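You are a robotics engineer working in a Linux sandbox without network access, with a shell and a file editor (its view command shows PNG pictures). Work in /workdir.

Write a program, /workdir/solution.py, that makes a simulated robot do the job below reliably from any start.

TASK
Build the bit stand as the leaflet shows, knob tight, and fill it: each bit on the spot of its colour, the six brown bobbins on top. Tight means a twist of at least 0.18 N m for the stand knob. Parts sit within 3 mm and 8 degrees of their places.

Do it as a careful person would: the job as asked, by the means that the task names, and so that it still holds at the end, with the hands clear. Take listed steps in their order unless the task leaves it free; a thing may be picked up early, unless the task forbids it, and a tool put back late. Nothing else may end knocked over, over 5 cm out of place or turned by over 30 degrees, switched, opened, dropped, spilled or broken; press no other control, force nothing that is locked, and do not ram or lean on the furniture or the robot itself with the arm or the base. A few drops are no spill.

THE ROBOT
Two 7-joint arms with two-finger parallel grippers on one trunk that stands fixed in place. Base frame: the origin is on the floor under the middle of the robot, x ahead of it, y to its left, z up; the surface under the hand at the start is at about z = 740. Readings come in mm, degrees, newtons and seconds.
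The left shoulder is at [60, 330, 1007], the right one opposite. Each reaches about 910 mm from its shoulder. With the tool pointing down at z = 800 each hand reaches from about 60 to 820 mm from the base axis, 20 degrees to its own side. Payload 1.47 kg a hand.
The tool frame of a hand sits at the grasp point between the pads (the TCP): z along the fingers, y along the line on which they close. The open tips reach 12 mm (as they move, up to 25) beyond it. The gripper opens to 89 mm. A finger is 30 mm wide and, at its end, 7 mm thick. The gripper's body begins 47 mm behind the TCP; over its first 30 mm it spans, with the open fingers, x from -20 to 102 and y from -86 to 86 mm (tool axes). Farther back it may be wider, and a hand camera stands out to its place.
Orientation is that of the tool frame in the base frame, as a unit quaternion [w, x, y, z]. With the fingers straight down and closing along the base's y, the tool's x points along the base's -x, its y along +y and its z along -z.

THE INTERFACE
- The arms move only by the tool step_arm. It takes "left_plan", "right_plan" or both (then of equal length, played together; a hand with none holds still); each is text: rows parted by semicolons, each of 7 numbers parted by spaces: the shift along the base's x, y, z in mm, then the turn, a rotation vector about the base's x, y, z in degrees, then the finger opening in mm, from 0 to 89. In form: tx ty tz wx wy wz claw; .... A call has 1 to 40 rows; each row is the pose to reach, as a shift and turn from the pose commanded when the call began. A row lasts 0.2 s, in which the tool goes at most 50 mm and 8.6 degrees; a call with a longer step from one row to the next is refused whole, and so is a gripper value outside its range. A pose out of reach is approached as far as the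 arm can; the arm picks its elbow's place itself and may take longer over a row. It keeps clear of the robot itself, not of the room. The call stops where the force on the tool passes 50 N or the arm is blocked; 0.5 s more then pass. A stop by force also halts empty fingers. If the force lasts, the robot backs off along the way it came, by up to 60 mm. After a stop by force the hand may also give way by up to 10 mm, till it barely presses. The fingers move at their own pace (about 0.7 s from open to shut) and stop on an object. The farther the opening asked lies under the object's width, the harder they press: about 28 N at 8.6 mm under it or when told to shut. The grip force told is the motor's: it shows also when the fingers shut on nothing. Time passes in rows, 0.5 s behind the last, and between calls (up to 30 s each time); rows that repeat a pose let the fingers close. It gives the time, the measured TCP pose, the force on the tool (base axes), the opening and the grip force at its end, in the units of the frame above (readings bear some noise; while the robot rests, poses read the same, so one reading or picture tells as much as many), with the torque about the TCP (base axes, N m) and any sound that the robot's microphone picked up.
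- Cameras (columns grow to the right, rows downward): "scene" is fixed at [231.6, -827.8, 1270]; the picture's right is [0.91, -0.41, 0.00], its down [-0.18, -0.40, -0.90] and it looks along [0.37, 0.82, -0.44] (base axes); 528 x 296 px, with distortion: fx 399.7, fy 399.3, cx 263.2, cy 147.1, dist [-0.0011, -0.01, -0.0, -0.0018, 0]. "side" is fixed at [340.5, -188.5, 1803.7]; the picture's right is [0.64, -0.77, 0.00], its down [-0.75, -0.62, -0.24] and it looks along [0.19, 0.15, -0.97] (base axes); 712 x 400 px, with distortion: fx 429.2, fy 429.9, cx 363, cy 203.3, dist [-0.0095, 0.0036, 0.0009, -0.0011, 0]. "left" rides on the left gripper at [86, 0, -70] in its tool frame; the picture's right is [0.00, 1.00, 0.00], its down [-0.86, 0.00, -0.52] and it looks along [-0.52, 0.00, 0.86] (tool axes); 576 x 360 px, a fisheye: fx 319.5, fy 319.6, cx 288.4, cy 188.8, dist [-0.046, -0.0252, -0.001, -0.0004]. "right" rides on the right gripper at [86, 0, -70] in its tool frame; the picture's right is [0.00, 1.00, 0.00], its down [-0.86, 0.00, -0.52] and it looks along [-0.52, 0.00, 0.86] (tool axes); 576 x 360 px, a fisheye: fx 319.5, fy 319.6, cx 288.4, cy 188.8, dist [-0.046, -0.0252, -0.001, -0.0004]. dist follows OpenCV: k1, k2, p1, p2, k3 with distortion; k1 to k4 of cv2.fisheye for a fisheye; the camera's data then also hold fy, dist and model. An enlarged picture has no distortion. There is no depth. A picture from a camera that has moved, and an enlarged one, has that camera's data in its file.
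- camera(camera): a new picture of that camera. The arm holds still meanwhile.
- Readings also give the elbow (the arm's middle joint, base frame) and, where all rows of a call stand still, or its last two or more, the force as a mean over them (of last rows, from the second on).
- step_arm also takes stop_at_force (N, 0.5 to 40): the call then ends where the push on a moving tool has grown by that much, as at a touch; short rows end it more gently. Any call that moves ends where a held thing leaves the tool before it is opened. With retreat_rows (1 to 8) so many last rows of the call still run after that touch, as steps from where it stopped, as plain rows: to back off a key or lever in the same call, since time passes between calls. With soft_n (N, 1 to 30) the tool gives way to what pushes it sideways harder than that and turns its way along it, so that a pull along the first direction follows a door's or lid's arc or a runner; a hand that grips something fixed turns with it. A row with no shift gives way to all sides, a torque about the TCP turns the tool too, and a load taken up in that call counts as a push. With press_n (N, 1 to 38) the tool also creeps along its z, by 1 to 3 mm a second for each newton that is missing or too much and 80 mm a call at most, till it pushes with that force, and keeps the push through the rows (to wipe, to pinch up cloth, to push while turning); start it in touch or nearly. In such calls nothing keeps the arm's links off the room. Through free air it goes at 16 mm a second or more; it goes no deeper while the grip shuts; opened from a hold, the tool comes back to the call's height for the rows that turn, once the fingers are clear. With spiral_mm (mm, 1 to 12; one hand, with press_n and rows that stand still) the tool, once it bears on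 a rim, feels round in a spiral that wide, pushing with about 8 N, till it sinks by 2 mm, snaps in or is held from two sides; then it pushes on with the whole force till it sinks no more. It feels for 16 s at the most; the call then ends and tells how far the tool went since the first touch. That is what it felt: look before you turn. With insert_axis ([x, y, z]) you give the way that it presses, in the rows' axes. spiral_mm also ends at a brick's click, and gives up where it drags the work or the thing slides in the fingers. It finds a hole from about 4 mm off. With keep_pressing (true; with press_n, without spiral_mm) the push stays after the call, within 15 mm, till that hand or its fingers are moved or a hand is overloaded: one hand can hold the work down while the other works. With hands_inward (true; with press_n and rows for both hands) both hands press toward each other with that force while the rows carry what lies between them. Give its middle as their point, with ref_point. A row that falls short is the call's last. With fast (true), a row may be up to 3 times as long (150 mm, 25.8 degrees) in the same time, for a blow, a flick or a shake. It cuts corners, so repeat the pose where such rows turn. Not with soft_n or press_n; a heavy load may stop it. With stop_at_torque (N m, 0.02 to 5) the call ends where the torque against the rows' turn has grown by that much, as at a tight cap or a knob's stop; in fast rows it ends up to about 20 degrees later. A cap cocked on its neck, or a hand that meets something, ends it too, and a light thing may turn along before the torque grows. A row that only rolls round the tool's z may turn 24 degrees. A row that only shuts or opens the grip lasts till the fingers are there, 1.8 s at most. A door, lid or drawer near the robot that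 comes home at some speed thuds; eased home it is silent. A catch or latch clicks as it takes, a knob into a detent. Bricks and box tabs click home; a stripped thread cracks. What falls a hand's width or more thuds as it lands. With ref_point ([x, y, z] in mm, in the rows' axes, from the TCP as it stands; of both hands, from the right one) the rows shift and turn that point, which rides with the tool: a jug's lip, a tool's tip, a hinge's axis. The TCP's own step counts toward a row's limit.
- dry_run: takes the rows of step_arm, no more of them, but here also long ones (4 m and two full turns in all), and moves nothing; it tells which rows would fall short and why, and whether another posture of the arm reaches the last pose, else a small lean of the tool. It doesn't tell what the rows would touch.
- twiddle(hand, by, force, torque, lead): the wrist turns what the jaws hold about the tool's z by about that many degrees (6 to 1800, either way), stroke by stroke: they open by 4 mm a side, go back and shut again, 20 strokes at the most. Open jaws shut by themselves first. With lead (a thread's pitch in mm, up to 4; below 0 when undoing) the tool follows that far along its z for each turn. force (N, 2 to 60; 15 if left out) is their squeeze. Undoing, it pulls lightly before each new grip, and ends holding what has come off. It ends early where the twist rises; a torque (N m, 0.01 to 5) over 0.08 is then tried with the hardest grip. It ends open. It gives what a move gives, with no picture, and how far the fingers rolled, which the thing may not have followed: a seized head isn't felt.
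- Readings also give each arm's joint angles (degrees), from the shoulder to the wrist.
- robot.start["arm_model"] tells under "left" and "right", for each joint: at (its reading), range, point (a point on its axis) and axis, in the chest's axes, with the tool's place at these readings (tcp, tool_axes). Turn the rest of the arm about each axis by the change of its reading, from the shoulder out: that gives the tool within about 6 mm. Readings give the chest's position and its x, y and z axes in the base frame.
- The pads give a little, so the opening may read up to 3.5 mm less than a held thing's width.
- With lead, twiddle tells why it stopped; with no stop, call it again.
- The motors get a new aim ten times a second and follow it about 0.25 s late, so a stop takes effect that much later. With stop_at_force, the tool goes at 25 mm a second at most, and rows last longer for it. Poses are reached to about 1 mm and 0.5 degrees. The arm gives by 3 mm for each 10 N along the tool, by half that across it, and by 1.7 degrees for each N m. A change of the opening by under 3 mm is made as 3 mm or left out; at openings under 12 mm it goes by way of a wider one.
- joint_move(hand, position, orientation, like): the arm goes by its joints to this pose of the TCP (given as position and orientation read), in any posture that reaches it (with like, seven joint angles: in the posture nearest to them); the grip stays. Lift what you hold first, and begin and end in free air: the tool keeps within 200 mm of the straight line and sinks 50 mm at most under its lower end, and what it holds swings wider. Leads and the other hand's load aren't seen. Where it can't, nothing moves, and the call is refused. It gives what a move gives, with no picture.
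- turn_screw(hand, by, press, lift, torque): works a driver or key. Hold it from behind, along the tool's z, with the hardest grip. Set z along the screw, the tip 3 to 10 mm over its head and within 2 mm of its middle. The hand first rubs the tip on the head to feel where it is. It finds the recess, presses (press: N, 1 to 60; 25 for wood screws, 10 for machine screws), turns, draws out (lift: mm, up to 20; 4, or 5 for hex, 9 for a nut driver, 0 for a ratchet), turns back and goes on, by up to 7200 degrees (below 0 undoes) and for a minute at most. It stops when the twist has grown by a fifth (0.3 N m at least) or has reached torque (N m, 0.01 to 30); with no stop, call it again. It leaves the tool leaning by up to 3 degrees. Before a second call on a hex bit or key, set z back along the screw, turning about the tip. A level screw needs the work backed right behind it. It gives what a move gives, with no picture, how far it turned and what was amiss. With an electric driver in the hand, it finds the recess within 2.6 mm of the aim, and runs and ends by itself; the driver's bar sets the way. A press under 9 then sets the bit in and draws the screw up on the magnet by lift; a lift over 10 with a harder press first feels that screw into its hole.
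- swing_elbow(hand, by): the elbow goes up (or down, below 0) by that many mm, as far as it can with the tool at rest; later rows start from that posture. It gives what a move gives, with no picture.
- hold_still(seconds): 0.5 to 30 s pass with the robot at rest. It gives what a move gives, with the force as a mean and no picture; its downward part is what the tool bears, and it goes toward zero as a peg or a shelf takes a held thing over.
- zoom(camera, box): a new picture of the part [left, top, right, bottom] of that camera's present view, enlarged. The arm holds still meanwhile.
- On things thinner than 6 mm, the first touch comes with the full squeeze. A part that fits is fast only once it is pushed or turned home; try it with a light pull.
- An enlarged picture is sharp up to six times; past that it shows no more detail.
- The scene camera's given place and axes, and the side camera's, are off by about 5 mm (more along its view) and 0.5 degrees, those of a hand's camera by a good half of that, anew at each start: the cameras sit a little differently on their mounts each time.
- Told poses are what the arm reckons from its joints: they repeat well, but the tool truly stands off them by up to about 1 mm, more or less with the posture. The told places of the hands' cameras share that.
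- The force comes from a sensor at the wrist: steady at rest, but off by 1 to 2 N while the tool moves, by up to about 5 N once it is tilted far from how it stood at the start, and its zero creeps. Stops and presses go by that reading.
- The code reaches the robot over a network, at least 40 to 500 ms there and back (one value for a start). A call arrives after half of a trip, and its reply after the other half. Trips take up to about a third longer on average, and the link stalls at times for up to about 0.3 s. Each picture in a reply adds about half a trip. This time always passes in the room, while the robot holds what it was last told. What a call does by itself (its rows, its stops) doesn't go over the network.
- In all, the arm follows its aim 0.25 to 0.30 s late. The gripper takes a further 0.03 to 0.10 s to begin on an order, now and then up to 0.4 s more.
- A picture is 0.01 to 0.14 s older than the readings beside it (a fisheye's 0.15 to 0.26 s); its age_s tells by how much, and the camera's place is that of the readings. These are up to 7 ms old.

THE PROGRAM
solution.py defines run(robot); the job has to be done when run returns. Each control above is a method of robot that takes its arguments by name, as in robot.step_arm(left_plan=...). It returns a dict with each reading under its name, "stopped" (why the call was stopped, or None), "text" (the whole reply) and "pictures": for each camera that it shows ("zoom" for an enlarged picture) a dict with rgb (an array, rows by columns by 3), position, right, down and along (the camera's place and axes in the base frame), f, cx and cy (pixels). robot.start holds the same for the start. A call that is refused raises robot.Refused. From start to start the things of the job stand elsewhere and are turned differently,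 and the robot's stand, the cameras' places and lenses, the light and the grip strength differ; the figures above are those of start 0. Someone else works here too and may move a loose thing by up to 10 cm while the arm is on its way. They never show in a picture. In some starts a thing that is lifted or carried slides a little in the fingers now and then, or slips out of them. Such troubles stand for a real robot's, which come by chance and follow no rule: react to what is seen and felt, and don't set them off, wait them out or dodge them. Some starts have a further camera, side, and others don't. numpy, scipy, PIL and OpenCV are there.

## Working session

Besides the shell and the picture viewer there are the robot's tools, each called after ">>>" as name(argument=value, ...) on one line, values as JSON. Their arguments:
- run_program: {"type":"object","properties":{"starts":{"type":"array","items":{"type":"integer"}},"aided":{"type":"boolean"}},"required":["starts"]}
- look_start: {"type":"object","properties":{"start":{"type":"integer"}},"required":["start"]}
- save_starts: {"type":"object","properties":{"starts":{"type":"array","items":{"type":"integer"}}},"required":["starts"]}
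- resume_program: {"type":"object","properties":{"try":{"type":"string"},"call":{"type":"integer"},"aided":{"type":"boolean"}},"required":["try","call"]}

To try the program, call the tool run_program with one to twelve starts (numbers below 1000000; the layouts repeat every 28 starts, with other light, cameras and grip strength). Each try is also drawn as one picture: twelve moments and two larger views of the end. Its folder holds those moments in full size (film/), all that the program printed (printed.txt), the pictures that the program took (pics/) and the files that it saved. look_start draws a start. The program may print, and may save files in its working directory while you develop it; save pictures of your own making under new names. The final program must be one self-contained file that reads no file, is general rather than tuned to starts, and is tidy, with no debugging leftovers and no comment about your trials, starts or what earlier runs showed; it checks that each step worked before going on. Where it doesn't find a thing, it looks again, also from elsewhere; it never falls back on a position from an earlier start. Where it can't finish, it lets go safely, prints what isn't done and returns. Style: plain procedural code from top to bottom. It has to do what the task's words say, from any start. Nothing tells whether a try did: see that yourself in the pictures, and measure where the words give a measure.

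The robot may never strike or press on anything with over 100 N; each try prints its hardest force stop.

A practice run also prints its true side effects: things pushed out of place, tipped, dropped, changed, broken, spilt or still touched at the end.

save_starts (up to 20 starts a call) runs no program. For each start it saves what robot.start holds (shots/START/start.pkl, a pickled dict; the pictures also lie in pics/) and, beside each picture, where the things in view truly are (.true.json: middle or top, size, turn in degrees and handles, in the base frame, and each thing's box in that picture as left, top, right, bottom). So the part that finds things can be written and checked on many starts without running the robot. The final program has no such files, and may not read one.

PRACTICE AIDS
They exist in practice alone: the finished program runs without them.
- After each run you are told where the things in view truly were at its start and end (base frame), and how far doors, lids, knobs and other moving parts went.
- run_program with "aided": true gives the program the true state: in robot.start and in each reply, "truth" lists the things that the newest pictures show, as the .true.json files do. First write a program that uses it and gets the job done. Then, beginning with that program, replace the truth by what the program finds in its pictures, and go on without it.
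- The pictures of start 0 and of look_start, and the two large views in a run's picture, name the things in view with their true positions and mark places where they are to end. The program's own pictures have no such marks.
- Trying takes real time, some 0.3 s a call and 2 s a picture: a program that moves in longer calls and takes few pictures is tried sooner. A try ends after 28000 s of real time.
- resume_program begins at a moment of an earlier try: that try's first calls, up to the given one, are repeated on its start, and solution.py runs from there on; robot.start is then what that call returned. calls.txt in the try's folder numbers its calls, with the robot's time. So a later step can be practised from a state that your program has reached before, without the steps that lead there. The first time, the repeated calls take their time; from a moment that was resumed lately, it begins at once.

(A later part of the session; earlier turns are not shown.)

```bash
cd /workdir; cat src/h_act.py; cat trial.py dev.py
```

```text
# ---------------------------------------------------------------- picking up and putting down

HOVER = 32.0  # height above a grasp from which the part is measured once more
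KNOB_TORQUE = 0.26  # N m


def aligned(R, axis, wanted):
    """The rotation R, turned by the least amount that brings the axis onto the wanted one."""
    return Rotation.align_vectors([wanted], [axis])[0].as_matrix() @ R


def angle_between(one, another):
    return np.degrees(np.arccos(np.clip(one @ another, -1, 1)))


def look_at(hand, part):
    middle = part.p - 16 * part.R[:, 2] * (part.kind not in ("spacer", "knob"))
    return look(hand, middle, 130 if part.kind == "tier" else 72)


def ready(hand, width):
    rise(hand)
    set_claw(hand, width)


def hover_over(part, hand, grip, p, R):
    """Brings the open hand over a grasp and measures the part from there."""
    ready(hand, grip.width + 2 * FINGER_GAP)
    travel(hand, p + HOVER * UP, R)
    if (R @ grip.R)[:, 2] @ part.R[:, 2] < 0:
        part = changed(part, R=part.R @ turn([180, 0, 0]))
    view, seen = look_at(hand, part), part
    for leeway in (2.5, 1):
        tilts = freedom(turns=(leeway, leeway, leeway * (part.kind == "tier")), axes=seen.R)
        seen = refit([view], seen, np.vstack([freedom((leeway, leeway, 0)), tilts]))
    if seen.score < 0.4 or length(seen.p - part.p) > 10:
        raise Setback(f"the {part.kind} part is not where it was")
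    return seen


def take_hold(part, hand, grip):
    """From just above the part: lowers the hand around it and grips it."""
    R = pose(hand)[1]
    R = aligned(R, R @ grip.R[:, 2], part.R[:, 2])
    p = part.p - R @ grip.p
    glide(hand, p + HOVER * UP, R)
    feel_down(hand, pose(hand)[0][2] - p[2])
    held = within(*pose(hand), part)
    if not on_pads(held.p + grip.station * held.R[:, 2]) or pose(hand)[0][2] > p[2] + 5:
        raise Surprise(f"the hand met something beside the {part.kind} part")
    held.p[1] = -grip.station * held.R[1, 2]
    set_claw(hand, 0)
    rig.grip = changed(grip, hand=hand, p=held.p, R=held.R)


def on_pads(point):
    return abs(point[0]) < 15.5 and point[2] < 24


def pick(part, hand, grip):
    take_hold(part, hand, grip)
    nudge(hand, 50 * UP)
    check_grip()


def held_part(view=None):
    return out_of(*((view.tcp, view.tool) if view else pose(rig.grip.hand)), rig.grip)


def lower_end(part):
    return part.p - WAIST[part.kind] * part.R[:, 2]


def still_held():
    return opening(rig.grip.hand) > rig.grip.width - 7


def check_grip(view=None):
    """Makes sure that the part is still in the fingers, and measures how it sits there.
    One view tells little of its distance, so that is changed only where it has clearly slid."""
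    grip = rig.grip
    if not still_held():
        raise Setback(f"the {grip.kind} part is not in the fingers")
    view = view or look_at(grip.hand, held_part())
    part, shape = held_part(view), None
    if not grip.station and grip.kind in HEADS:
        limit = np.array([99, opening(grip.hand) / 2, 99])  # the pads sink into the head
        shape = [((np.clip(placed(grip, points), -limit, limit) - grip.p) @ grip.R, rank) for points, rank in SHAPES[grip.kind]]
    seen = refit([view], part, across_sight(view, part, 1.2, 3), shape=shape)
    slid = refit([view], part, across_sight(view, part, 3.5, 9, 3), shape=shape)
    if slid.score > seen.score + 0.12:
        seen = slid
    if seen.score < 0.3:
        raise Setback(f"the {grip.kind} part is not to be seen in the fingers")
    held = within(view.tcp, view.tool, seen)
    rig.grip = changed(grip, p=held.p, R=held.R)


def release():
    """Opens the fingers a little; gives the part as it was let go."""
    part = held_part()
    rig.grip, world.last_seen = None, part.p
    set_claw(part.hand, part.width + 2 * FINGER_GAP)
    return part


def put_down(hands):
    """Lays the held part on a free place, so that one of these hands can pick it up for fitting."""
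    hand = rig.grip.hand
    for _ in range(3):
        merit, p, R = best_resting(hand, resting_places(held_part(), hands), rig.grip)
        if merit == -np.inf:
            break
        try:
            travel(hand, p + 15 * UP, R)
            if feel_down(hand, 17, force=2) > 7:
                part = release()
                world.parts.insert(0, Record(kind=part.kind, p=part.p, R=part.R, score=0.9))
                return rise(hand)
        except Surprise:
            find_stand()
        world.snags.append(p + R @ rig.grip.p)
    raise Setback(f"the {rig.grip.kind} part cannot be put down as it is held")


def shove(part, hand, p, R, stroke):
    ready(hand, 0)
    travel(hand, p, R)
    play(hand, rows_to(hand, p + stroke, stride=3), stop_at_force=4)
    nudge(hand, -3 * unit(stroke))
    rise(hand)
    world.last_seen = part.p = part.p + 0.6 * stroke


def let_go():
    """After a setback: sets down what a hand may still hold, and takes the hands up."""
    rig.busy = None
    if rig.grip and still_held():
        hand = rig.grip.hand
        try:
            put_down(HANDS)
        except Setback as setback:
            print("setting it down as it is:", setback)
    if rig.grip and still_held():
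        try:
            travel(hand, at_height(free_spots(held_part())[0][0], world.table + 130), pose(hand)[1])
        except Setback as setback:
            print("setting it down right here:", setback)
        feel_down(hand, pose(hand)[0][2] - world.table - 15, force=2)
        release()
    if rig.grip:
        world.last_seen, rig.grip = pose(rig.grip.hand)[0], None
    for hand in sorted(HANDS, key=lambda hand: -pose(hand)[0][2]):
        rise(hand)


# ---------------------------------------------------------------- fitting parts to the stand

def upright_at(point, R, tolerance=0.0):
    """The tool pose, near the rotation R, that holds the part upright with its lower end at this point."""
    axis = R @ rig.grip.R[:, 2]
    if angle_between(axis, UP) > tolerance:
        R = aligned(R, axis, UP)
    return point - R @ lower_end(rig.grip), R


def steer(point, **options):
    """Takes the held part's lower end to a point nearby."""
    hand = rig.grip.hand
    p, R = upright_at(point, pose(hand)[1], 1.5)
    if length(turn_between(pose(hand)[1], R)) > 10:
        raise Surprise(f"the {rig.grip.kind} part has turned in the fingers")
    glide(hand, p, R, **options)


def screens_in(view, but=None):
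    parts = [part for part in fitted() if part.kind != but] + ([held_part(view)] if rig.grip else [])
    return [body for part in parts for body in bodies(part)] + [placed(world.base, ROD_SHAPE[0][0])]


def sight_stand(views, on_tier, base):
    """The base's pose from these views of its sockets or of the tier's, near the given pose."""
    mount, shape = base, BASE_SHAPE
    if on_tier:
        mount, shape = out_of(base.p, base.R, job_of("tier")), SHAPES["tier"]
    p, R, score = fit(views, shape, mount.p, mount.R, freedom((2, 2, 0.8), (0, 0, 1.2)), screens_in(views[-1], "tier" if on_tier else None))
    if score < 0.35:
        raise Surprise("the stand is not where it was")
    base = out_of(p, R, within(mount.p, mount.R, base))
    world.base = Record(p=at_height(base.p, world.base.p[2]), R=base.R)
    return base


def insert_bit(job, R):
    """Steers the held bit's tip over its socket by sight and pushes it home; gives its seat as it was sighted."""
    hand, on_tier = rig.grip.hand, job.kind == "brown"
    socket = lower_end(job) + (SOCKET_HEIGHT - 0.3) * UP
    travel(hand, *upright_at(placed(world.base, socket) + 42 * UP, R))
    first = look(hand, placed(world.base, socket) + 25 * UP, 150)
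    check_grip(first)
    base = sight_stand([first], on_tier, world.base)
    mouth = placed(base, socket)
    steer(mouth + 6 * UP, stop_at_force=4)
    pushes = 0
    for attempt in range(12):
        view = look(hand, mouth + 18 * UP, 80)
        check_grip(view)
        if attempt == 0:
            base = sight_stand([first, view], on_tier, base)
            mouth = placed(base, socket)
        ways = freedom((0.7, 0.7, 0), axes=frame(mouth - view.eye))
        mouth, _, score = fit([view], socket_shape(-SOCKET_HEIGHT * UP), mouth, np.eye(3), ways, bodies(held_part(view)), (1, 0.3))
        if score < 0.3:
            raise Surprise("the socket is not where it was")
        aim = mouth + (0, 0, 2, -2, 1, -1, 3, -3)[pushes % 8] * unit(flat(mouth - view.eye))
        miss = length(flat(aim - lower_end(held_part())))
        if miss > 0.4:
            steer(aim + 4 * UP)
        if miss > 1.5 or length(flat(aim - lower_end(held_part()))) > 0.9:
            continue
        pushes += 1
        feel_down(hand, (lower_end(held_part()) - mouth)[2] + SOCKET_HEIGHT + 7, force=9, soft_n=2)
        sunk = (mouth - lower_end(held_part()))[2]
        excess = sunk - (SOCKET_HEIGHT - 0.3) * (sunk > 5)
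        if sunk > 5 and abs(excess) < 2.2:
            return changed(job, p=mouth - socket + job.p, R=np.eye(3))
        nudge(hand, (sunk + 5) * UP)
        if not 1.5 < sunk <= 5:
            # The tip stood on the rim or beside the socket, so it is where its line of sight meets that level.
            ray = unit(lower_end(rig.grip) - CAMERA_AT)
            rig.grip.p += np.clip(excess / (pose(hand)[1] @ ray)[2], -6, 6) * ray
    raise Setback(f"the {job.name} does not go into its socket")


def find_rod(job, R):
    """Sights the top of the rod from two sides, past the held part; gives where it is."""
    hand, top = rig.grip.hand, world.base.p + ROD_HEIGHT * UP
    p, R = upright_at(top + 22 * UP, R)
    stations = p - unit(flat(R[:, 0])) * (55 if job.kind == "tier" else 10) + np.outer([-50, -25, 0, 25, 50], R[:, 1])
    stations = stations[postures(hand, stations, np.array([R] * 5))[1] > 5][:4]
    if len(stations) < 2:
        raise Setback("the rod cannot be sighted from here")
    travel(hand, stations[0], R)
    views = [look(hand, top - 25 * UP, 90)]
    glide(hand, stations[-1], R)
    views.append(look(hand, top - 25 * UP, 90))
    parts = [changed(part, p=part.p - world.base.p) for part in fitted() if part.kind in SEATS]
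    shape = ROD_SHAPE + [(body, 4) for part in parts for body in bodies(part)[:2]]
    foot, _, score = fit(views, shape, world.base.p, np.eye(3), freedom((2.5, 2.5, 1)), bodies(held_part(views[-1])))
    if score < 0.35:
        raise Surprise("the stand is not where it was")
    world.base.p = at_height(foot, world.base.p[2])
    return foot + ROD_HEIGHT * UP


def set_on_rod(job, R):
    """Brings the held part's hole down over the top of the rod; gives where that top is."""
    top = find_rod(job, R)
    steer(top + 15 * UP)
    check_grip()
    steer(top + 6 * UP)
    if length(flat(top - lower_end(held_part()))) > 0.5:
        steer(top + 5 * UP)
    feel_down(rig.grip.hand, 20)
    return top


def slide_down_rod(job, R):
    hand, top = rig.grip.hand, set_on_rod(job, R)
    if (top - lower_end(held_part()))[2] < 5:
        play(hand, np.zeros((2, 6)), press_n=8, spiral_mm=5, insert_axis=[0, 0, -1])
    if (top - lower_end(held_part()))[2] < 5:
        raise Surprise(f"the {job.name} does not go onto the rod")
    seat = changed(job, p=top - ROD_HEIGHT * UP + job.p, R=held_part().R)
    feel_down(hand, (held_part().p - seat.p)[2] + 2, force=6, soft_n=4)
    return seat


def run_down(hand, seat):
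    """Turns the knob till it stands its torque without giving any more; tells whether it came to that."""
    rig.grip = None
    for _ in range(7):
        reply = command("twiddle", hand=hand, by=1800, force=15, torque=KNOB_TORQUE, lead=THREAD_PITCH)
        rig.claw[hand], seat.p = opening(hand), at_height(pose(hand)[0], seat.p[2])
        if not reply["stopped"]:
            knob = seen_in_seat([look_at(hand, seat)], seat)
            if not knob:
                raise Surprise("the knob is not on the rod")
            nudge(hand, np.clip((knob.p - pose(hand)[0])[2] + 13, -5, 0) * UP)
        elif "torque" in reply["stopped"] and abs(reply["fingers rolled"]) < 10:
            return True
    return False


def tighten(job, seat):
    """Screws the gripped knob tight while the other hand holds the base."""
    hand, helper = rig.grip.hand, other(rig.grip.hand)
    p, R = plan_steadying(helper)
    rig.busy = hand
    ready(helper, 0)
    travel(helper, p - STAND_OFF * R[:, 2], R)
    try:
        glide(helper, p, stop_at_force=4)
        feel_down(helper, 10)
        play(helper, np.zeros((4, 6)), press_n=14, insert_axis=[0, 0, -1], keep_pressing=True)
        job.placed, world.stand_known = True, False
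        job.tight = run_down(hand, seat)
    finally:
        nudge(helper, 6 * UP)
        glide(helper, p - STAND_OFF * R[:, 2])
        park(helper)
        rig.busy = None


def screw_on_knob(job, R):
    seat = changed(job, p=set_on_rod(job, R) - ROD_HEIGHT * UP + job.p, R=np.eye(3))
    tighten(job, seat)
    return seat


def seen_in_seat(views, seat, highest=10):
    """The part as the views show it at its seat or up to this much above, or None if it is not there."""
    ways = np.vstack([freedom((0.6, 0.6, 2.5)), freedom(turns=(1.5, 1.5, 5 * (seat.kind == "tier")))])
    screens = [solid([(-1, 4.9), (SOCKET_HEIGHT, 4.9)]) + lower_end(seat)] * (seat.kind in HEADS)
    screens += [body for part in fitted() if part.step > max(seat.step, 1) for body in bodies(part)]
    fits = [refit(views, changed(seat, p=seat.p + lift * UP), ways, screens) for lift in np.arange(0, highest + 1, 5)]
    seen = max(fits, key=lambda part: part.score)
    if seen.score > 0.42 and length(flat(seen.p - seat.p)) < 3.5:
        return seen


def inspect(job):
    """Looks from above whether the job's part is at or above its seat."""
    seat = seat_of(job)
    highest = ROD_HEIGHT - SEATS[job.kind] if job.kind in SEATS else SOCKET_HEIGHT
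    return seen_in_seat(stereo(seat.p, 170), seat, highest)


def accept(job, seen, seat):
    """Counts the job as done if its part was seen right down in its seat."""
    job.done = bool(seen) and abs(seen.p - seat.p)[2] < 2 and (job.kind != "knob" or job.tight)
    if job.done:
        world.last_seen = None
        if job.kind == "tier":
            turn_tier(seen.R)
    return job.done


def leave_in_seat(job, seat, hand):
    """Lets go of the part and looks whether it sits in its place."""
    job.placed = True
    if rig.grip:
        release()
    nudge(hand, 25 * UP)
    seen = seen_in_seat([look_at(hand, seat)], seat)
    rise(hand)
    if not accept(job, seen, seat):
        raise Surprise(f"the {job.name} is not right in its place")


def press_home(job, part, hand, grip):
    """Grips a part that stands high in its place, or a knob that is not tight, and finishes the work."""
    seat = changed(job, p=at_height(part.p, seat_of(job).p[2]), R=part.R)
    take_hold(part, hand, grip)
    try:
        if job.kind == "knob":
            tighten(job, seat)
        else:
            feel_down(hand, (part.p - seat.p)[2] + 7, force=min(9 + 3 * job.setbacks, 20), soft_n=3)
    finally:
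        if rig.grip:
            release()
    leave_in_seat(job, seat, hand)


def fit_part(job):
    """Puts the held part in its place on the stand."""
    hand = rig.grip.hand
    way = {"spacer": slide_down_rod, "tier": slide_down_rod, "knob": screw_on_knob}.get(job.kind, insert_bit)
    for attempts_left in (2, 1, 0):
        merit, _, R = best_fitting(hand, job, rig.grip)
        if merit == -np.inf:
            raise Setback(f"the {job.name} cannot be fitted as it is held")
        try:
            seat = way(job, R)
        except Surprise as surprise:
            if not (attempts_left and rig.grip):
                raise
            print(f"{job.name}: {surprise}")
            find_stand()
        else:
            return leave_in_seat(job, seat, hand)


"dev wrapper around main: logs, keeps annotated pictures and a pickle of state per call"
import sys; sys.path.insert(0,'/workdir')
from dev import *
import dev, main as M, copy
import json
OPT=json.load(open('/workdir/opt.json'))
MAIN=[None]
def nice(x):
    if isinstance(x,M.Record): return '<'+' '.join(f'{k}={nice(v) if k!="R" else nice(v[:,2])}' for k,v in vars(x).items() if k in('kind','p','R','score','lean','station','hand'))+'>'
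    if isinstance(x,(list,tuple)): return '['+', '.join(nice(v) for v in x[:8])+']'
    if isinstance(x,float): return '%.2f'%x
    if isinstance(x,np.ndarray) and x.shape==(3,3): return 'z'+str(x[:,2])
    return str(x)
def hook(robot):
    depth=[0]; pend=[]
    def flush():
        while pend:
            v,name=pend.pop(0); keep(name,v.dbg); del v.dbg
    look0=M.look
    def look(hand,target,span,**k):
        v=look0(hand,target,span,**k); v.n=robot.n; v.box=[rgb_of(v)]; v.name=f'{robot.n:04d}_{sys._getframe(1).f_code.co_name}'; save(v); return v
    def save(v):
        os.makedirs('dbg',exist_ok=True); cv2.imwrite(f'dbg/{v.name}.jpg',v.box[0],[cv2.IMWRITE_JPEG_QUALITY,85])
    M.look=look
    fit0=M.fit
    def fit(views,shape,p,R,ways,screens=(),scales=(1,.3,.1)):
        r=fit0(views,shape,p,R,ways,screens,scales); who=sys._getframe(1).f_code.co_name
        if who=='refit': who=sys._getframe(2).f_code.co_name
        if who not in('detect','find_tier','<genexpr>','seen_in_seat','find_slab','find_leaflet'):
            print(f'      fit {who} n{[v.n for v in views][-3:]} d{r[0]-p} t{M.turn_between(R,r[1])} s{r[2]:.2f}')
            v=views[-1]; v.k=getattr(v,'k',0)+1; draw(v,shape,r[0],r[1],v.box[0],[(0,255,0),(0,0,255),(255,255,0),(255,0,255)][(v.k-1)%4],screens); save(v)
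        return r
    M.fit=fit
    def wrap(name,after=None):
        f=getattr(M,name)
        def g(*a,**k):
            t=time.time(); r=f(*a,**k); 
            if after: after(r,a,time.time()-t)
            return r
        setattr(M,name,g)
    def stock(r,a,t):
        print(f'   stock {t:.1f}s',' '.join(f'{p.kind}{p.score*100:.0f}@{p.p[0]:.0f},{p.p[1]:.0f},{p.p[2]:.0f}/{p.R[2,2]:.1f}' for p in r if p.score>.55))
        for v in a[0]:
            for p in r:
                if p.score>.55: draw(v,M.SHAPES[p.kind],p.p,p.R,v.box[0])
            save(v)
    wrap('take_stock',stock)
    wrap('plan_fitting',lambda r,a,t:print(f'   plan_fitting {t:.1f}s',nice(a[0]),nice(r)))
    wrap('plan_shifting',lambda r,a,t:print(f'   plan_shifting {t:.1f}s',nice(r)))
    wrap('seen_in_seat',lambda r,a,t:print('      seat',a[1].kind,r and (r.p-a[1].p,round(r.score,2))) or r and [ (draw(v,M.SHAPES[r.kind],r.p,r.R,v.box[0]),save(v)) for v in a[0]])
    wrap('check_grip',lambda r,a,t:print('      grip',nice(M.rig.grip)))
    wrap('calibrate_on_base',lambda r,a,t:print('   cal',a[0],M.rig.offset[a[0]],M.rig.wood[a[0]],r))
    f0=M.feel_down
    def feel_down(*a,**k):
        r=f0(*a,**k); L=sys._getframe(1).f_locals
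        if 'mouth' in L: print('      sunk',(L['mouth']-M.lower_end(M.held_part())))
        return r
    M.feel_down=feel_down
    w0=M.work_on
    def work_on(job):
        print(f'=== {job.name} call {robot.n} t{M.rig.readings["t"]:.0f} real {time.time()-T0:.0f} cpu {time.process_time():.0f}')
        os.makedirs('state',exist_ok=True); pickle.dump((vars(M.world),{k:v for k,v in vars(M.rig).items() if k in('offset','wood','claw','grip','busy')}),open(f'state/{robot.n}.pkl','wb'))
        return w0(job)
    M.work_on=work_on
    d0=M.do_step; only=OPT.get('only',{}).get(str(start_no()))
    if only: M.do_step=lambda jobs: d0([j for j in jobs if j.kind in only])
    l0=M.let_go; count=[0]
    def let_go():
        count[0]+=1; l0()
        if count[0]>=OPT.get('setbacks',12): raise Cut('too many setbacks')
    M.let_go=let_go
    robot.deadline=T0+OPT.get('real',3000)
def resume(robot,tag,n):
    import off
    now=robot.start; robot.n=n; c0=M.connect
    def connect(r):
        r.start=pickle.load(open(f'/workdir/shots/{tag.split("_")[1]}/start.pkl','rb')); c0(r); M.rig.readings.update(now)
    M.connect=connect; M.get_bearings=lambda: off.restore(tag,n)
def run(robot):
    global T0; T0=time.time()
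    robot=begin(robot); hook(robot)
    if OPT.get('resume'): resume(robot,*OPT['resume'])
    try: (MAIN[0] or M.run)(robot)
    except (Exception,Cut): print(traceback.format_exc())
    print(f'END calls {robot.n} real {time.time()-T0:.0f} cpu {time.process_time():.0f}')
"dev harness: logs calls, keeps views"
import sys,os,time,pickle,traceback
import numpy as np,cv2
import main as M
from off import draw,rgb_of
np.set_printoptions(precision=2,suppress=True,linewidth=220)
class Cut(BaseException): pass
class Proxy:
    def __init__(s,r): s._r=r; s.start=r.start; s.Refused=r.Refused; s.n=0; s.verbose=True; s.deadline=1e18
    def __getattr__(s,name):
        f=getattr(s._r,name)
        def g(**k):
            t=time.time(); s.n+=1
            if t>s.deadline: raise Cut('time')
            try: r=f(**k)
            except s.Refused as e:
                print(f'   #{s.n} {name} REFUSED {e}'); s.n-=1; raise
            h=k.get('hand') or k.get('camera') or ('left' if 'left_plan' in k else 'right' if 'right_plan' in k else None)
            if name not in('zoom','hold_still','camera','dry_run') and s.verbose:
                o={a:b for a,b in k.items() if a not in('hand','left_plan','right_plan','orientation','like','position')}
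                n=k[h+'_plan'].count(';')+1 if name=='step_arm' else ''
                print(f"   #{s.n} {name} {h[0]}{n} {o or ''} t{r['t']:.0f} p{np.array(r[h+'_position'])} w{r[h+'_grip_width']} g{r[h+'_gripper_force']} F{np.array(r[h+'_ft_force'])} M{r[h+'_moment'][2]} J{np.array(r[h+'_joint angles']).round().astype(int)}",('STOP '+str(r['stopped'])) if r['stopped'] else '', '|'.join(l for l in r['text'].split('\n') if not l.startswith(('left_','right_','t:','chest','stopped','stops so','hardest')) and 'joints allow' not in l)[:400])
            return r
        return g
def begin(robot):
    tag=os.path.basename(os.getcwd())
    sys.stdout=open('log.txt','w',buffering=1)
    return Proxy(robot)
def keep(name,im):
    os.makedirs('dbg',exist_ok=True); keep.n=getattr(keep,'n',0)+1
    cv2.imwrite(f'dbg/{keep.n:03d}_{name}.jpg',im,[cv2.IMWRITE_JPEG_QUALITY,90])
NAME={'barrel stone':'pink','bullet stone':'orange','ball stone':'blue','cup stone':'green','saucer stone':'grey','felt cone':'white','rubber point':'black','bristle wheel':'yellow','flap wheel':'red','buffing wheel':'purple','sanding bobbin':'brown'}
def true_pose(t):
    a=np.radians(t['yaw']-90); tl=np.radians(t['tilt']); z=np.array([np.cos(a)*np.sin(tl),np.sin(a)*np.sin(tl),np.cos(tl)])
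    return np.array(t['centre'])-z*t['size'][2]/2,M.frame(z)
def truths(s):
    import glob,json
    seen={}
    for f in glob.glob(f'/workdir/shots/{s}/**/*.true.json',recursive=True):
        d=json.load(open(f))
        for t in (d if isinstance(d,list) else d['things']): seen[t['name'],tuple(t['centre'])]=t
    return list(seen.values())
def start_no(): return int(os.path.basename(os.getcwd()).split('start')[1].split('_')[0])
```

```bash
cd /workdir; python ov.py 17 | cut -c1-1500; cat lg.py bf.py mm.py ov.py
```

```text
017_start0  grey@67 green@100 [a pose is out of the right arm's reach]@108@132 blue@170 [left hand did not get where it was sent]@208 orange@240 pink@275 purple@310@335 red@368@392 [right hand did not get where it was sent]@413 [right hand did not get where it was sent]@434 [joint_move was refused: it found no way there; nothing moved] yellow@447 black@479 [left hand did not get where it was sent]@520 white@528@551 red@611 [right hand did not get where it was sent]@632 [right hand did not get where it was sent] [dev.Cut: too many setbacks] END calls 645 real 1525 cpu 85 

017_start2  grey@67 [grey bit is not right in its place]@123@165 [grey bit is not right in its place]@221 [grey part is hemmed in] green@284 blue@316 orange@353@378 pink@415@439 grey@475 [grey part is hemmed in]@483 [grey part is hemmed in]@489 [grey part is hemmed in]@495 [grey part is hemmed in]@501 [grey part is hemmed in] [dev.Cut: too many setbacks] END calls 507 real 1096 cpu 104 

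017_start3  grey@67 green@105 [left hand did not get where it was sent]@123 [left hand did not get where it was sent]@142 [a pose is out of the left arm's reach] blue@151@175 orange@208@234 pink@267 green@302 [no loose green part is in sight]@388 [no loose green part is in sight]@457 [no loose green part is in sight]@552 [a pose is out of the left arm's reach]@621 [no loose green part is in sight] [dev.Cut: too many setbacks] END calls 714 real 1484 cpu 157 

017_start5  grey@67 green@100 blue@134@158 [right hand did not get where it was sent]@199 orange@207 pink@243 purple@283@307 red@340 yellow@377@401 black@437 white@473@497 spacer@529 tier@569 knob@607 [part slipped out of the fingers]@627@684 brown@747 [hand met something beside the brown part]@771@796@830@856@893@926@964@988@1024@1048 [brown bobbin does not go into its socket]@1117 END calls 1152 real 3341 cpu 107 

017_start7  grey@67@91 [right hand did not get where it was sent]@131 green@137@160 [left hand did not get where it was sent]@204 [green bit is not right in its place]@245 [green bit is not right in its place] blue@285 [blue part has turned in the fingers] [blue bit cannot be fitted as it is held]@365 [blue bit does not go into its socket]@443 orange@478@502 pink@544 [pink part is not in the fingers]@573 [pink part is not in the fingers] [dev.Cut: too many setbacks] END calls 604 real 1390 cpu 67 

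017_start9  grey@67 green@99 blue@132@156 [right hand did not get where it was sent]@195 orange@201 pink@232@256 purple@292@316 red@354@378 yellow@431 black@464 white@506 spacer@541 tier@584 knob@623@648 [no loose knob part is in sight]@716 [no loose knob part is in sight]@778 [no loose knob part is in sight]@826 [no loose knob part is in sight]@881 [no loose knob part is in sight]@949 [no loose knob part is in sight]@1022@1071 [knob is not right in its place] [dev.Cut: too many setbacks] END calls 1123 real 2481 cpu 129 

"lg.py run_start lo hi : compact log between calls"
import sys,glob,re
d=sorted(glob.glob(f'/workdir/runs/{sys.argv[1].split("_")[0].zfill(3)}_start{sys.argv[1].split("_")[1]}*'))[0]
rs=[tuple(map(int,a.split('-'))) for a in sys.argv[2:]]; n=0
for l in open(d+'/log.txt'):
    m=re.match(r'\s+#(\d+)',l)
    if m: n=int(m[1])
    if any(a<=n<=b for a,b in rs):
        l=re.sub(r'\w+ joints allow.*?\]','',l); l=re.sub(r'; the commanded pose is now.*','',l); l=re.sub(r'\s+',' ',l).replace('[ ','[').replace('step_arm','sa').replace('joint_move','jm').replace('stop_at_force','saf').replace('stopped in row','row').replace('the force on the tool changed by as much as was asked','touch')
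        l=re.sub(r'\((left|right) hand\)','',l)
        print(l[:260])
"bf.py run_start pattern k [max]: the k log lines before each message that matches"
import sys,subprocess
L=subprocess.run(['python','lg.py',sys.argv[1],'0-99999'],capture_output=True,text=True).stdout.split('\n')
k=int(sys.argv[3]); n=0
for i,l in enumerate(L):
    if sys.argv[2] in l and not l.startswith(' ') and not l.startswith('main.'):
        print('\n'.join(x[:200] for x in L[i-k:i+1])); print(); n+=1
        if len(sys.argv)>4 and n>=int(sys.argv[4]): break
"mm.py run_start n1 n2 ... : montage of dbg pictures (prefix match or a-b range) -> tmp/m.png"
import sys,glob,os,cv2,numpy as np
d=sorted(glob.glob(f'/workdir/runs/{sys.argv[1].split("_")[0].zfill(3)}_start{sys.argv[1].split("_")[1]}*'))[0]
fs=sorted(glob.glob(d+'/dbg/*.jpg')); sel=[]; W=int(os.environ.get('W',320)); 
for a in sys.argv[2:]:
    name=None
    if ':' in a: a,name=a.split(':')
    lo,hi=map(int,a.split('-')) if '-' in a else (int(a),int(a))
    sel+=[f for f in fs if lo<=int(os.path.basename(f)[:4])<=hi and (not name or name in os.path.basename(f))]
cols=min(len(sel),1280//W); rows=-(-len(sel)//cols); M=np.zeros((rows*W,cols*W,3),np.uint8)
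for k,f in enumerate(sel):
    im=cv2.imread(f); s=W/max(im.shape[:2]); im=cv2.resize(im,None,fx=s,fy=s,interpolation=cv2.INTER_AREA if s<1 else cv2.INTER_CUBIC)[:W,:W]
    y,x=k//cols*W,k%cols*W; M[y:y+im.shape[0],x:x+im.shape[1]]=im; cv2.putText(M,os.path.basename(f)[:-4],(x+3,y+13),0,0.45,(0,255,255),1)
cv2.imwrite('/workdir/tmp/m.png',M); print(len(sel))
"ov.py run [starts]: one-line-per-job overview"
import sys,glob,re
for d in sorted(glob.glob(f'/workdir/runs/{sys.argv[1].zfill(3)}_start*'),key=lambda d:int(d.split('start')[1].split('_')[0])):
    if sys.argv[2:] and d.split('start')[1] not in sys.argv[2:]: continue
    o=''; tb=False; last=None
    for l in open(d+'/log.txt'):
        l=l.rstrip()
        m=re.match(r'=== (\w+).* call (\d+)',l)
        if m: o+=(f' {m[1]}' if m[1]!=last else '')+f'@{m[2]}'; last=m[1]
        elif l.startswith('Traceback'): tb=True
        elif l.startswith('END'): o+=' '+l
        elif l and not l.startswith(' ') and not l.startswith('During') and not (tb and l.startswith('main.')): o+=' ['+re.sub(r'^\w+( bit| bobbin)?: (the )?','',l)[:70]+']'
    print(d.split('/')[-1],o,'\n')
```

```bash
cd /workdir; for s in 0 2 3 5 7 9; do echo "--- $s"; grep -B1 -E "^      sunk|^===" runs/017_start$s/log.txt | grep -E "soft_n|sunk|^===" | sed -E "s/^=== ([a-z]+).*/\n\1:/; s/.*#([0-9]+) step_arm (.)[0-9]+ .* F(\[[^]]*\]).*J\[[^]]*\] ?(STOP [a-z ]{0,14})?.*/\1\2 F\3 \4/; s/ +sunk/ s/" | tr '\n' ' ' | sed -E 's/  +/ /g; s/ ([a-z]+:)/\n\1/g' | grep "s \[" | cut -c1-420; done
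```

```text
--- 0
grey: 95l F[-0.2 0.4 1.1] STOP stopped in row s [ 0.29 -0.3 13.11]
green: 165r F[0.8 0.4 0.4] STOP stopped in row s [ 0.3 0.01 12.94]
blue: 197l F[-2.2 2. 6.6] s [-1.22 0.71 12.75]
orange: 270r F[0.6 0.9 0. ] STOP stopped in row s [ 0.37 -0.62 12.89]
pink: 305l F[-1.1 0.3 0.1] STOP stopped in row s [-0.48 0.76 12.23]
purple: 363l F[-0.3 -0.2 -0.4] STOP stopped in row s [-0.91 -0.34 12.85]
yellow: 474l F[-0.5 0.2 0.5] STOP stopped in row s [-0.64 0.38 12.73]
black: 509l F[-3.6 1.7 7.8] s [-0.62 0.12 12.99]
white: 579l F[-1.3 0.3 -0.3] STOP stopped in row s [-1.26 -0.16 2.37] 583l F[-2.2 1.5 0.1] STOP stopped in row s [-0.17 0.37 2.46] 591l F[-1. 0.6 0. ] STOP stopped in row s [-1.77 1.88 -0.39] 598l F[-1.1 -0.1 0.4] STOP stopped in row s [-0.73 -1.02 -0.26] 606l F[-3.6 0.5 7.4] s [-1.07 1.59 13. ]
--- 2
grey: 95l F[0.2 0.4 0. ] STOP stopped in row s [-0.4 0.71 1.86] 103l F[-2.4 0.6 1.4] STOP stopped in row s [0.51 1.69 1.16] 111l F[-0.7 0.6 1.3] STOP stopped in row s [-1.95 -1.74 12.16]
grey: 196l F[-0.4 -0.1 0.1] STOP stopped in row s [-0.21 0.88 2.87] 201l F[-0.2 -0.2 1.3] STOP stopped in row s [-0.72 1.15 1.11] 209l F[0.5 0.4 1.4] STOP stopped in row s [-2.42 -1.92 12.3 ]
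green: 311l F[-2.8 2. 6.9] s [-1.13 0.07 13.72]
blue: 348l F[-0.9 0.7 1.7] STOP stopped in row s [-0.29 0.38 12.96]
orange: 410l F[-0.4 0. 1.6] STOP stopped in row s [-0.42 0.1 12.85]
pink: 470r F[0.4 0.1 0. ] STOP stopped in row s [-0.32 -0.78 13.16]
--- 3
grey: 95l F[ 0.6 -0.4 -0.4] STOP stopped in row s [-1.13 -0.09 1.67] 100l F[ 0.5 -0.4 1.1] STOP stopped in row s [-0.23 -0.06 12.96]
blue: 203l F[-1.8 1.9 7.7] s [-1.69 1.06 13.51]
orange: 262l F[0.4 0.1 0.4] STOP stopped in row s [-0.02 0.55 13.66]
pink: 297l F[ 0.9 0.4 -0.2] STOP stopped in row s [ 0.28 -0.35 12.68]
--- 5
grey: 95l F[ 1.3 -0.2 0.7] STOP stopped in row s [-0.18 0.73 13.29]
green: 129l F[ 0.6 -0.1 0.5] STOP stopped in row s [-1.28 0.33 12.72]
blue: 189r F[-1.5 -0.6 8.2] s [-1.24 -0.98 13.4 ]
orange: 238r F[-0.3 1.3 0.8] STOP stopped in row s [-0.44 -0.63 13.16]
pink: 274r F[-0.1 0.5 0.3] STOP stopped in row s [-0.59 0.29 -0.16] 278r F[-0.5 1.5 0.9] STOP stopped in row s [ 0.4 -1.07 12.86]
purple: 335l F[-0.6 0.3 0.7] STOP stopped in row s [-0.52 -0.51 13.28]
red: 372l F[-0.1 -0.3 0.1] STOP stopped in row s [ 0.17 -0.2 12.98]
yellow: 432l F[-0.4 1.2 1.7] STOP stopped in row s [-0.2 -1.05 12.57]
black: 464l F[-0.6 0.7 0.1] STOP stopped in row s [-0.62 0.53 2.07] 468l F[-0.5 0. 0.5] STOP stopped in row s [-0.36 -0.23 13.11]
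white: 524l F[ 0.1 -0.3 0.2] STOP stopped in row s [-0.58 0.26 12.78]
brown: 825r F[-0.6 1.2 7.8] s [-0.11 -0.91 13.78]
brown: 888l F[0.3 1. 1.5] STOP stopped in row s [-0.3 -0.4 13. ]
brown: 921r F[0.7 1.6 1.4] STOP stopped in row s [-0.43 -0.82 13.67]
brown: 959r F[0.6 1.4 1.3] STOP stopped in row s [-0.6 -0.62 13.12]
brown: 1019l F[0.4 0.5 1.3] STOP stopped in row s [ 0.33 -0.15 13.01]
brown: 1146l F[2.1 0.1 1.4] STOP stopped in row s [-0.56 0.53 13.23] 
--- 7
grey: 121r F[-2.5 -1.9 7.8] s [-0.29 0.39 12.97]
green: 194l F[-3.9 -0.6 5.6] s [-0.62 -0.06 13.13]
blue: 314l F[-1.8 -1.7 -1.5] STOP stopped in row s [-3.13 1.47 0.04] 319l F[-1.9 -1.4 -1.7] STOP stopped in row s [-2.21 1.37 0.09] 326l F[-1.5 -1.4 -1.1] STOP stopped in row s [-2.78 3.35 0.93]
blue: 402r F[-1.7 -2. 6.9] s [-1.46 -0.05 15.11] 416r F[-2. -0.8 4.2] s [ 0.78 0.35 16.65] 421r F[-2.2 -0.8 4.9] s [-2.07 1.04 15.61] 435r F[-0.9 -1.7 7.1] s [ 0.61 -0.47 15.15]
blue: 473r F[-0.1 0. 1.5] STOP stopped in row s [-1.2 -0.07 13.16]
orange: 534l F[-1.6 -1. -1.2] STOP stopped in row s [-2.15 0.98 -0.5 ] 539l F[-1. -1.4 -1.2] STOP stopped in row s [-0.37 0.34 11.4 ]
--- 9
grey: 94l F[0.1 0.8 0.6] STOP stopped in row s [-0.64 -0.18 12.68]
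green: 127l F[0.3 0.4 0.6] STOP stopped in row s [-0.37 -0.54 12.99]
blue: 185r F[-1.7 -1.2 7. ] s [-1.66 -0.98 13.4 ]
orange: 227l F[-0.2 -0.1 1.2] STOP stopped in row s [ 0.12 0.43 12.95]
pink: 287r F[0.7 0.1 0.3] STOP stopped in row s [-1.64 -1.5 12.14]
purple: 345l F[-0.8 -0.1 0.6] STOP stopped in row s [-1. 0.55 2.93] 349l F[-0.7 1. 1.3] STOP stopped in row s [ 0.4 -0.45 12.93]
red: 407l F[-0.7 0.5 0.7] STOP stopped in row s [ 0.22 -0.41 2.11] 411l F[-0.6 0.4 0.6] STOP stopped in row s [ 0.16 -0.55 1.95] 419l F[-0.1 0.2 1.1] STOP stopped in row s [-1.02 1.7 -0.02] 426l F[-0.6 -0.3 1.4] STOP stopped in row s [ 0.3 -1.42 13.01]
yellow: 459l F[-0.2 1. 1. ] STOP stopped in row s [-0.3 -0.65 12.81]
black: 493l F[-1.5 1.4 3.1] STOP stopped in row s [-1.21 -0.18 2. ] 501l F[0.4 0.8 1.7] STOP stopped in row s [-0.92 -0.34 13.02]
white: 536l F[-0.7 0.7 1.8] STOP stopped in row s [-0.34 -0.68 13.16]
```

```bash
cd /workdir; python lg.py 17_7 285-333 | cut -c1-210
```

```text
 #286 sa l3 t561 p[420.1 500. 1020.1] w88.7 g0.1 F[-1.5 -1.4 -1.5] M0.09 J[-24 -34 -6 149 17 40 -41] 
 #287 jm r t564 p[419.6 -500.4 1019.9] w88.7 g0.0 F[0.3 0.2 -0.1] M-0.03 J[-24 -34 -6 149 18 40 -42] 
 #288 jm l t567 p[669.5 270. 980.8] w88.7 g0.1 F[-2.3 -1.8 -1.4] M0.1 J[5 8 2 118 -36 23 32] 
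 #291 jm l t571 p[671.9 365.2 980.8] w88.7 g0.0 F[-0.4 -1.2 -1.6] M0.1 J[-13 9 8 118 34 22 -30] 
 stock 1.7s white73@725,274,757/0.0 blue65@719,309,758/0.1 
 plan_fitting 0.5s <kind=blue p=[719. 309.34 757.57] R=[-0.66 -0.73 0.15] score=0.65> [[right, left], [left, <kind=blue p=[-11. 0. 18.5] R=[-0.57 0. -0.82] lean=35 station=0.00>, [715.05 305. 778.27], z[0.49 0.
 #294 sa l3 t577 p[672. 364.9 980.8] w20.3 g0.1 F[-1. -1.1 -1.8] M0.1 J[-13 9 8 118 34 22 -30] 
 #295 jm l t580 p[715.5 305. 975. ] w20.3 g0.0 F[-3.6 -3.1 -1.2] M-0.04 J[19 22 -8 99 -54 46 94] 
 #296 sa l6 {'saf': 5} t588 p[714.5 304.9 810.8] w20.3 g0.1 F[-3. -2.9 -0.5] M-0.01 J[21 38 -13 101 -66 34 115] 
 fit hover_over n[298] d[-0.55 -0.36 0. ] t[-0.36 0.32 -0.01] s0.64 
 fit hover_over n[298] d[0.01 0. 0. ] t[-0.02 0.02 0.02] s0.64 
 #299 sa l1 t590 p[714.8 305.2 810.3] w20.3 g0.2 F[-2.9 -2.8 -0.8] M-0.01 J[21 38 -13 100 -65 34 114] 
 #300 sa l12 {'saf': 3} t594 p[714.7 304.9 778.3] w20.3 g0.6 F[-3.4 -2.9 -0.3] M-0.03 J[21 42 -14 99 -67 33 118] 
 #301 sa l3 t595 p[714.7 305. 778.3] w15.1 g28.2 F[-3.2 -3. -0.6] M-0.02 J[21 42 -14 99 -67 33 118] 
 #302 sa l2 t596 p[714.2 304.5 827.8] w15.1 g27.7 F[-3.2 -3.1 -1. ] M-0.03 J[21 36 -12 101 -64 36 112] 
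 fit check_grip n[304] d[0.04 0.01 -0. ] t[-0.17 0.11 -0.19] s0.69 
 fit check_grip n[304] d[-0.04 -0.03 -3.54] t[2.92 -2.71 -0.25] s0.75 
 grip <kind=blue p=[-11.03 0.03 18.43] R=[-0.57 -0.01 -0.82] lean=35 station=0.00 hand=left> 
 #305 sa l6 t600 p[714.4 304.9 975. ] w15.1 g27.4 F[-3.1 -3.1 -0.7] M-0.02 J[20 22 -9 99 -52 46 94] 
 #306 jm l t606 p[580.3 -100.2 974.7] w15.1 g27.9 F[-1.4 -1.2 -1.6] M0.11 J[49 23 -6 97 -32 37 -118] 
 #307 sa l6 {'saf': 5} t611 p[581.1 -99.5 870.5] w15.1 g28.0 F[-1.6 -1.4 -1.6] M0.13 J[50 31 -9 101 -40 26 -107] 
 fit check_grip n[309] d[0. -0.13 0.08] t[0.08 0.6 -0. ] s0.81 
 fit check_grip n[309] d[5.39 -0.5 -0.8 ] t[0.44 7.07 -0.01] s0.86 
 grip <kind=blue p=[-11.08 -0.11 18.37] R=[-0.58 -0.01 -0.81] lean=35 station=0.00 hand=left> 
 fit sight_stand n[309] d[1.3 -0.31 0.31] t[0. 0. 0.03] s0.77 
 #310 sa l1 {'saf': 4} t615 p[582.2 -99.7 834.5] w15.1 g27.7 F[-1.5 -1. -1.4] M0.1 J[53 36 -13 101 -41 21 -104] 
 fit check_grip n[312] d[0.02 0.28 -0.03] t[-0.46 -0.28 0.01] s0.64 
 fit check_grip n[312] d[3.82 -0.19 -0.63] t[0.23 4.05 -0. ] s0.73 
 grip <kind=blue p=[-11.07 0.17 18.38] R=[-0.58 -0. -0.82] lean=35 station=0.00 hand=left> 
 fit sight_stand n[309, 312] d[0.35 0.13 -0.27] t[0. 0. 0.19] s0.74 
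 fit insert_bit n[312] d[0.1 0.03 0.21] t[0. 0. 0.] s0.78 
 #313 sa l1 t618 p[583.5 -100.4 832.3] w15.1 g28.5 F[-1.8 -1.3 -1.7] M0.13 J[53 36 -13 100 -41 21 -104] 
 #314 sa l12 {'saf': 9, 'soft_n': 2} t620 p[585.6 -101. 828.2] w15.1 g28.2 F[-1.8 -1.7 -1.5] M0.16 J[53 37 -14 100 -42 20 -102] STOP row 8 : touch; the commanded pose now lies on the row's line, as far along as
 sunk [-3.13 1.47 0.04] 
 #315 sa l1 t621 p[585.4 -101. 833. ] w15.1 g28.2 F[-1.5 -1.3 -1.9] M0.12 J[53 36 -13 100 -42 21 -103] 
 fit check_grip n[317] d[0.05 -0.03 0.48] t[2.39 6.09 -0.12] s0.63 
 fit check_grip n[317] d[4.47 -0.49 -0.26] t[3.21 13.24 -0.3 ] s0.73 
 grip <kind=blue p=[-11.34 0.14 17.93] R=[-0.66 -0.04 -0.75] lean=35 station=0.00 hand=left> 
 fit insert_bit n[317] d[0.08 -0.23 0.23] t[0. 0. 0.] s0.76 
 #318 sa l1 t624 p[582. -100.3 830.3] w15.1 g28.1 F[-1.5 -1.6 -1.7] M0.18 J[62 37 -24 103 -52 14 -88] 
 #319 sa l12 {'saf': 9, 'soft_n': 2} t626 p[583.7 -101.1 825.5] w15.1 g28.0 F[-1.9 -1.4 -1.7] M0.17 J[62 38 -25 103 -54 13 -86] STOP row 8 : touch; the commanded pose now lies on the row's line, as far along as
 sunk [-2.21 1.37 0.09] 
 #320 sa l1 t627 p[583.9 -101.1 830.7] w15.1 g27.7 F[-1.5 -1.4 -1.8] M0.15 J[62 38 -25 103 -54 13 -87] 
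 fit check_grip n[322] d[-0. -0.04 0.13] t[5.12 0.05 0.15] s0.65 
 fit check_grip n[322] d[4.72 -0.5 0.42] t[6.54 19.03 -0.8 ] s0.76 
 grip <kind=blue p=[-11.25 0.08 17.56] R=[-0.66 -0.13 -0.74] lean=35 station=0.00 hand=left> 
 fit insert_bit n[322] d[0.05 0.03 0.15] t[0. 0. 0.] s0.73 
 #323 sa l1 t630 p[584.4 -99.7 829.8] w15.1 g28.1 F[-1.4 -1.4 -2. ] M0.17 J[62 38 -26 104 -55 8 -84] 
 fit check_grip n[325] d[-0.02 -0.19 -0.01] t[0.4 -0.56 -0. ] s0.61 
 fit check_grip n[325] d[4.07 -0.4 0.19] t[1.78 19.4 0.09] s0.72 
 grip <kind=blue p=[-11.22 -0.1 17.58] R=[-0.65 -0.13 -0.74] lean=35 station=0.00 hand=left> 
 fit insert_bit n[325] d[0.03 0.04 0.09] t[0. 0. 0.] s0.74 
 #326 sa l12 {'saf': 9, 'soft_n': 2} t634 p[584.5 -102.7 824.6] w14.8 g27.8 F[-1.5 -1.4 -1.1] M0.12 J[63 39 -28 104 -56 6 -80] STOP row 9 : touch; the commanded pose now lies on the row's line, as far along as 
 sunk [-2.78 3.35 0.93] 
 #327 sa l1 t635 p[584.4 -102.1 830. ] w14.8 g27.8 F[-1.5 -1.5 -1.5] M0.17 J[63 38 -28 104 -56 7 -81] 
 fit check_grip n[329] d[0.02 0.11 -0.51] t[6.18 -4.83 0.34] s0.59 
 fit check_grip n[329] d[6.42 -0.28 0.09] t[7.44 18.44 -0.52] s0.73 
 grip <kind=blue p=[-14.09 -0.03 18.8 ] R=[-0.85 -0.23 -0.48] lean=35 station=0.00 hand=left> 
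 fit insert_bit n[329] d[0. -0.04 0.02] t[0. 0. 0.] s0.73 
blue bit: the blue part has turned in the fingers 
 #330 sa l6 t638 p[583.7 -102.7 975.3] w14.8 g28.1 F[-1.7 -1.6 -1.8] M0.18 J[54 21 -13 104 -42 23 -104] 
 #331 jm l t642 p[550.9 -47.9 980.5] w14.8 g28.0 F[-1.3 -1.2 -1.5] M0.12 J[43 10 -4 116 -36 23 32] 
```

```bash
cd /workdir; W=320 python mm.py 17_7 295-330
```

```text
8
```

```bash
cd /workdir; W=426 python mm.py 17_7 298 304 309 312 317 322
```

```text
6
```

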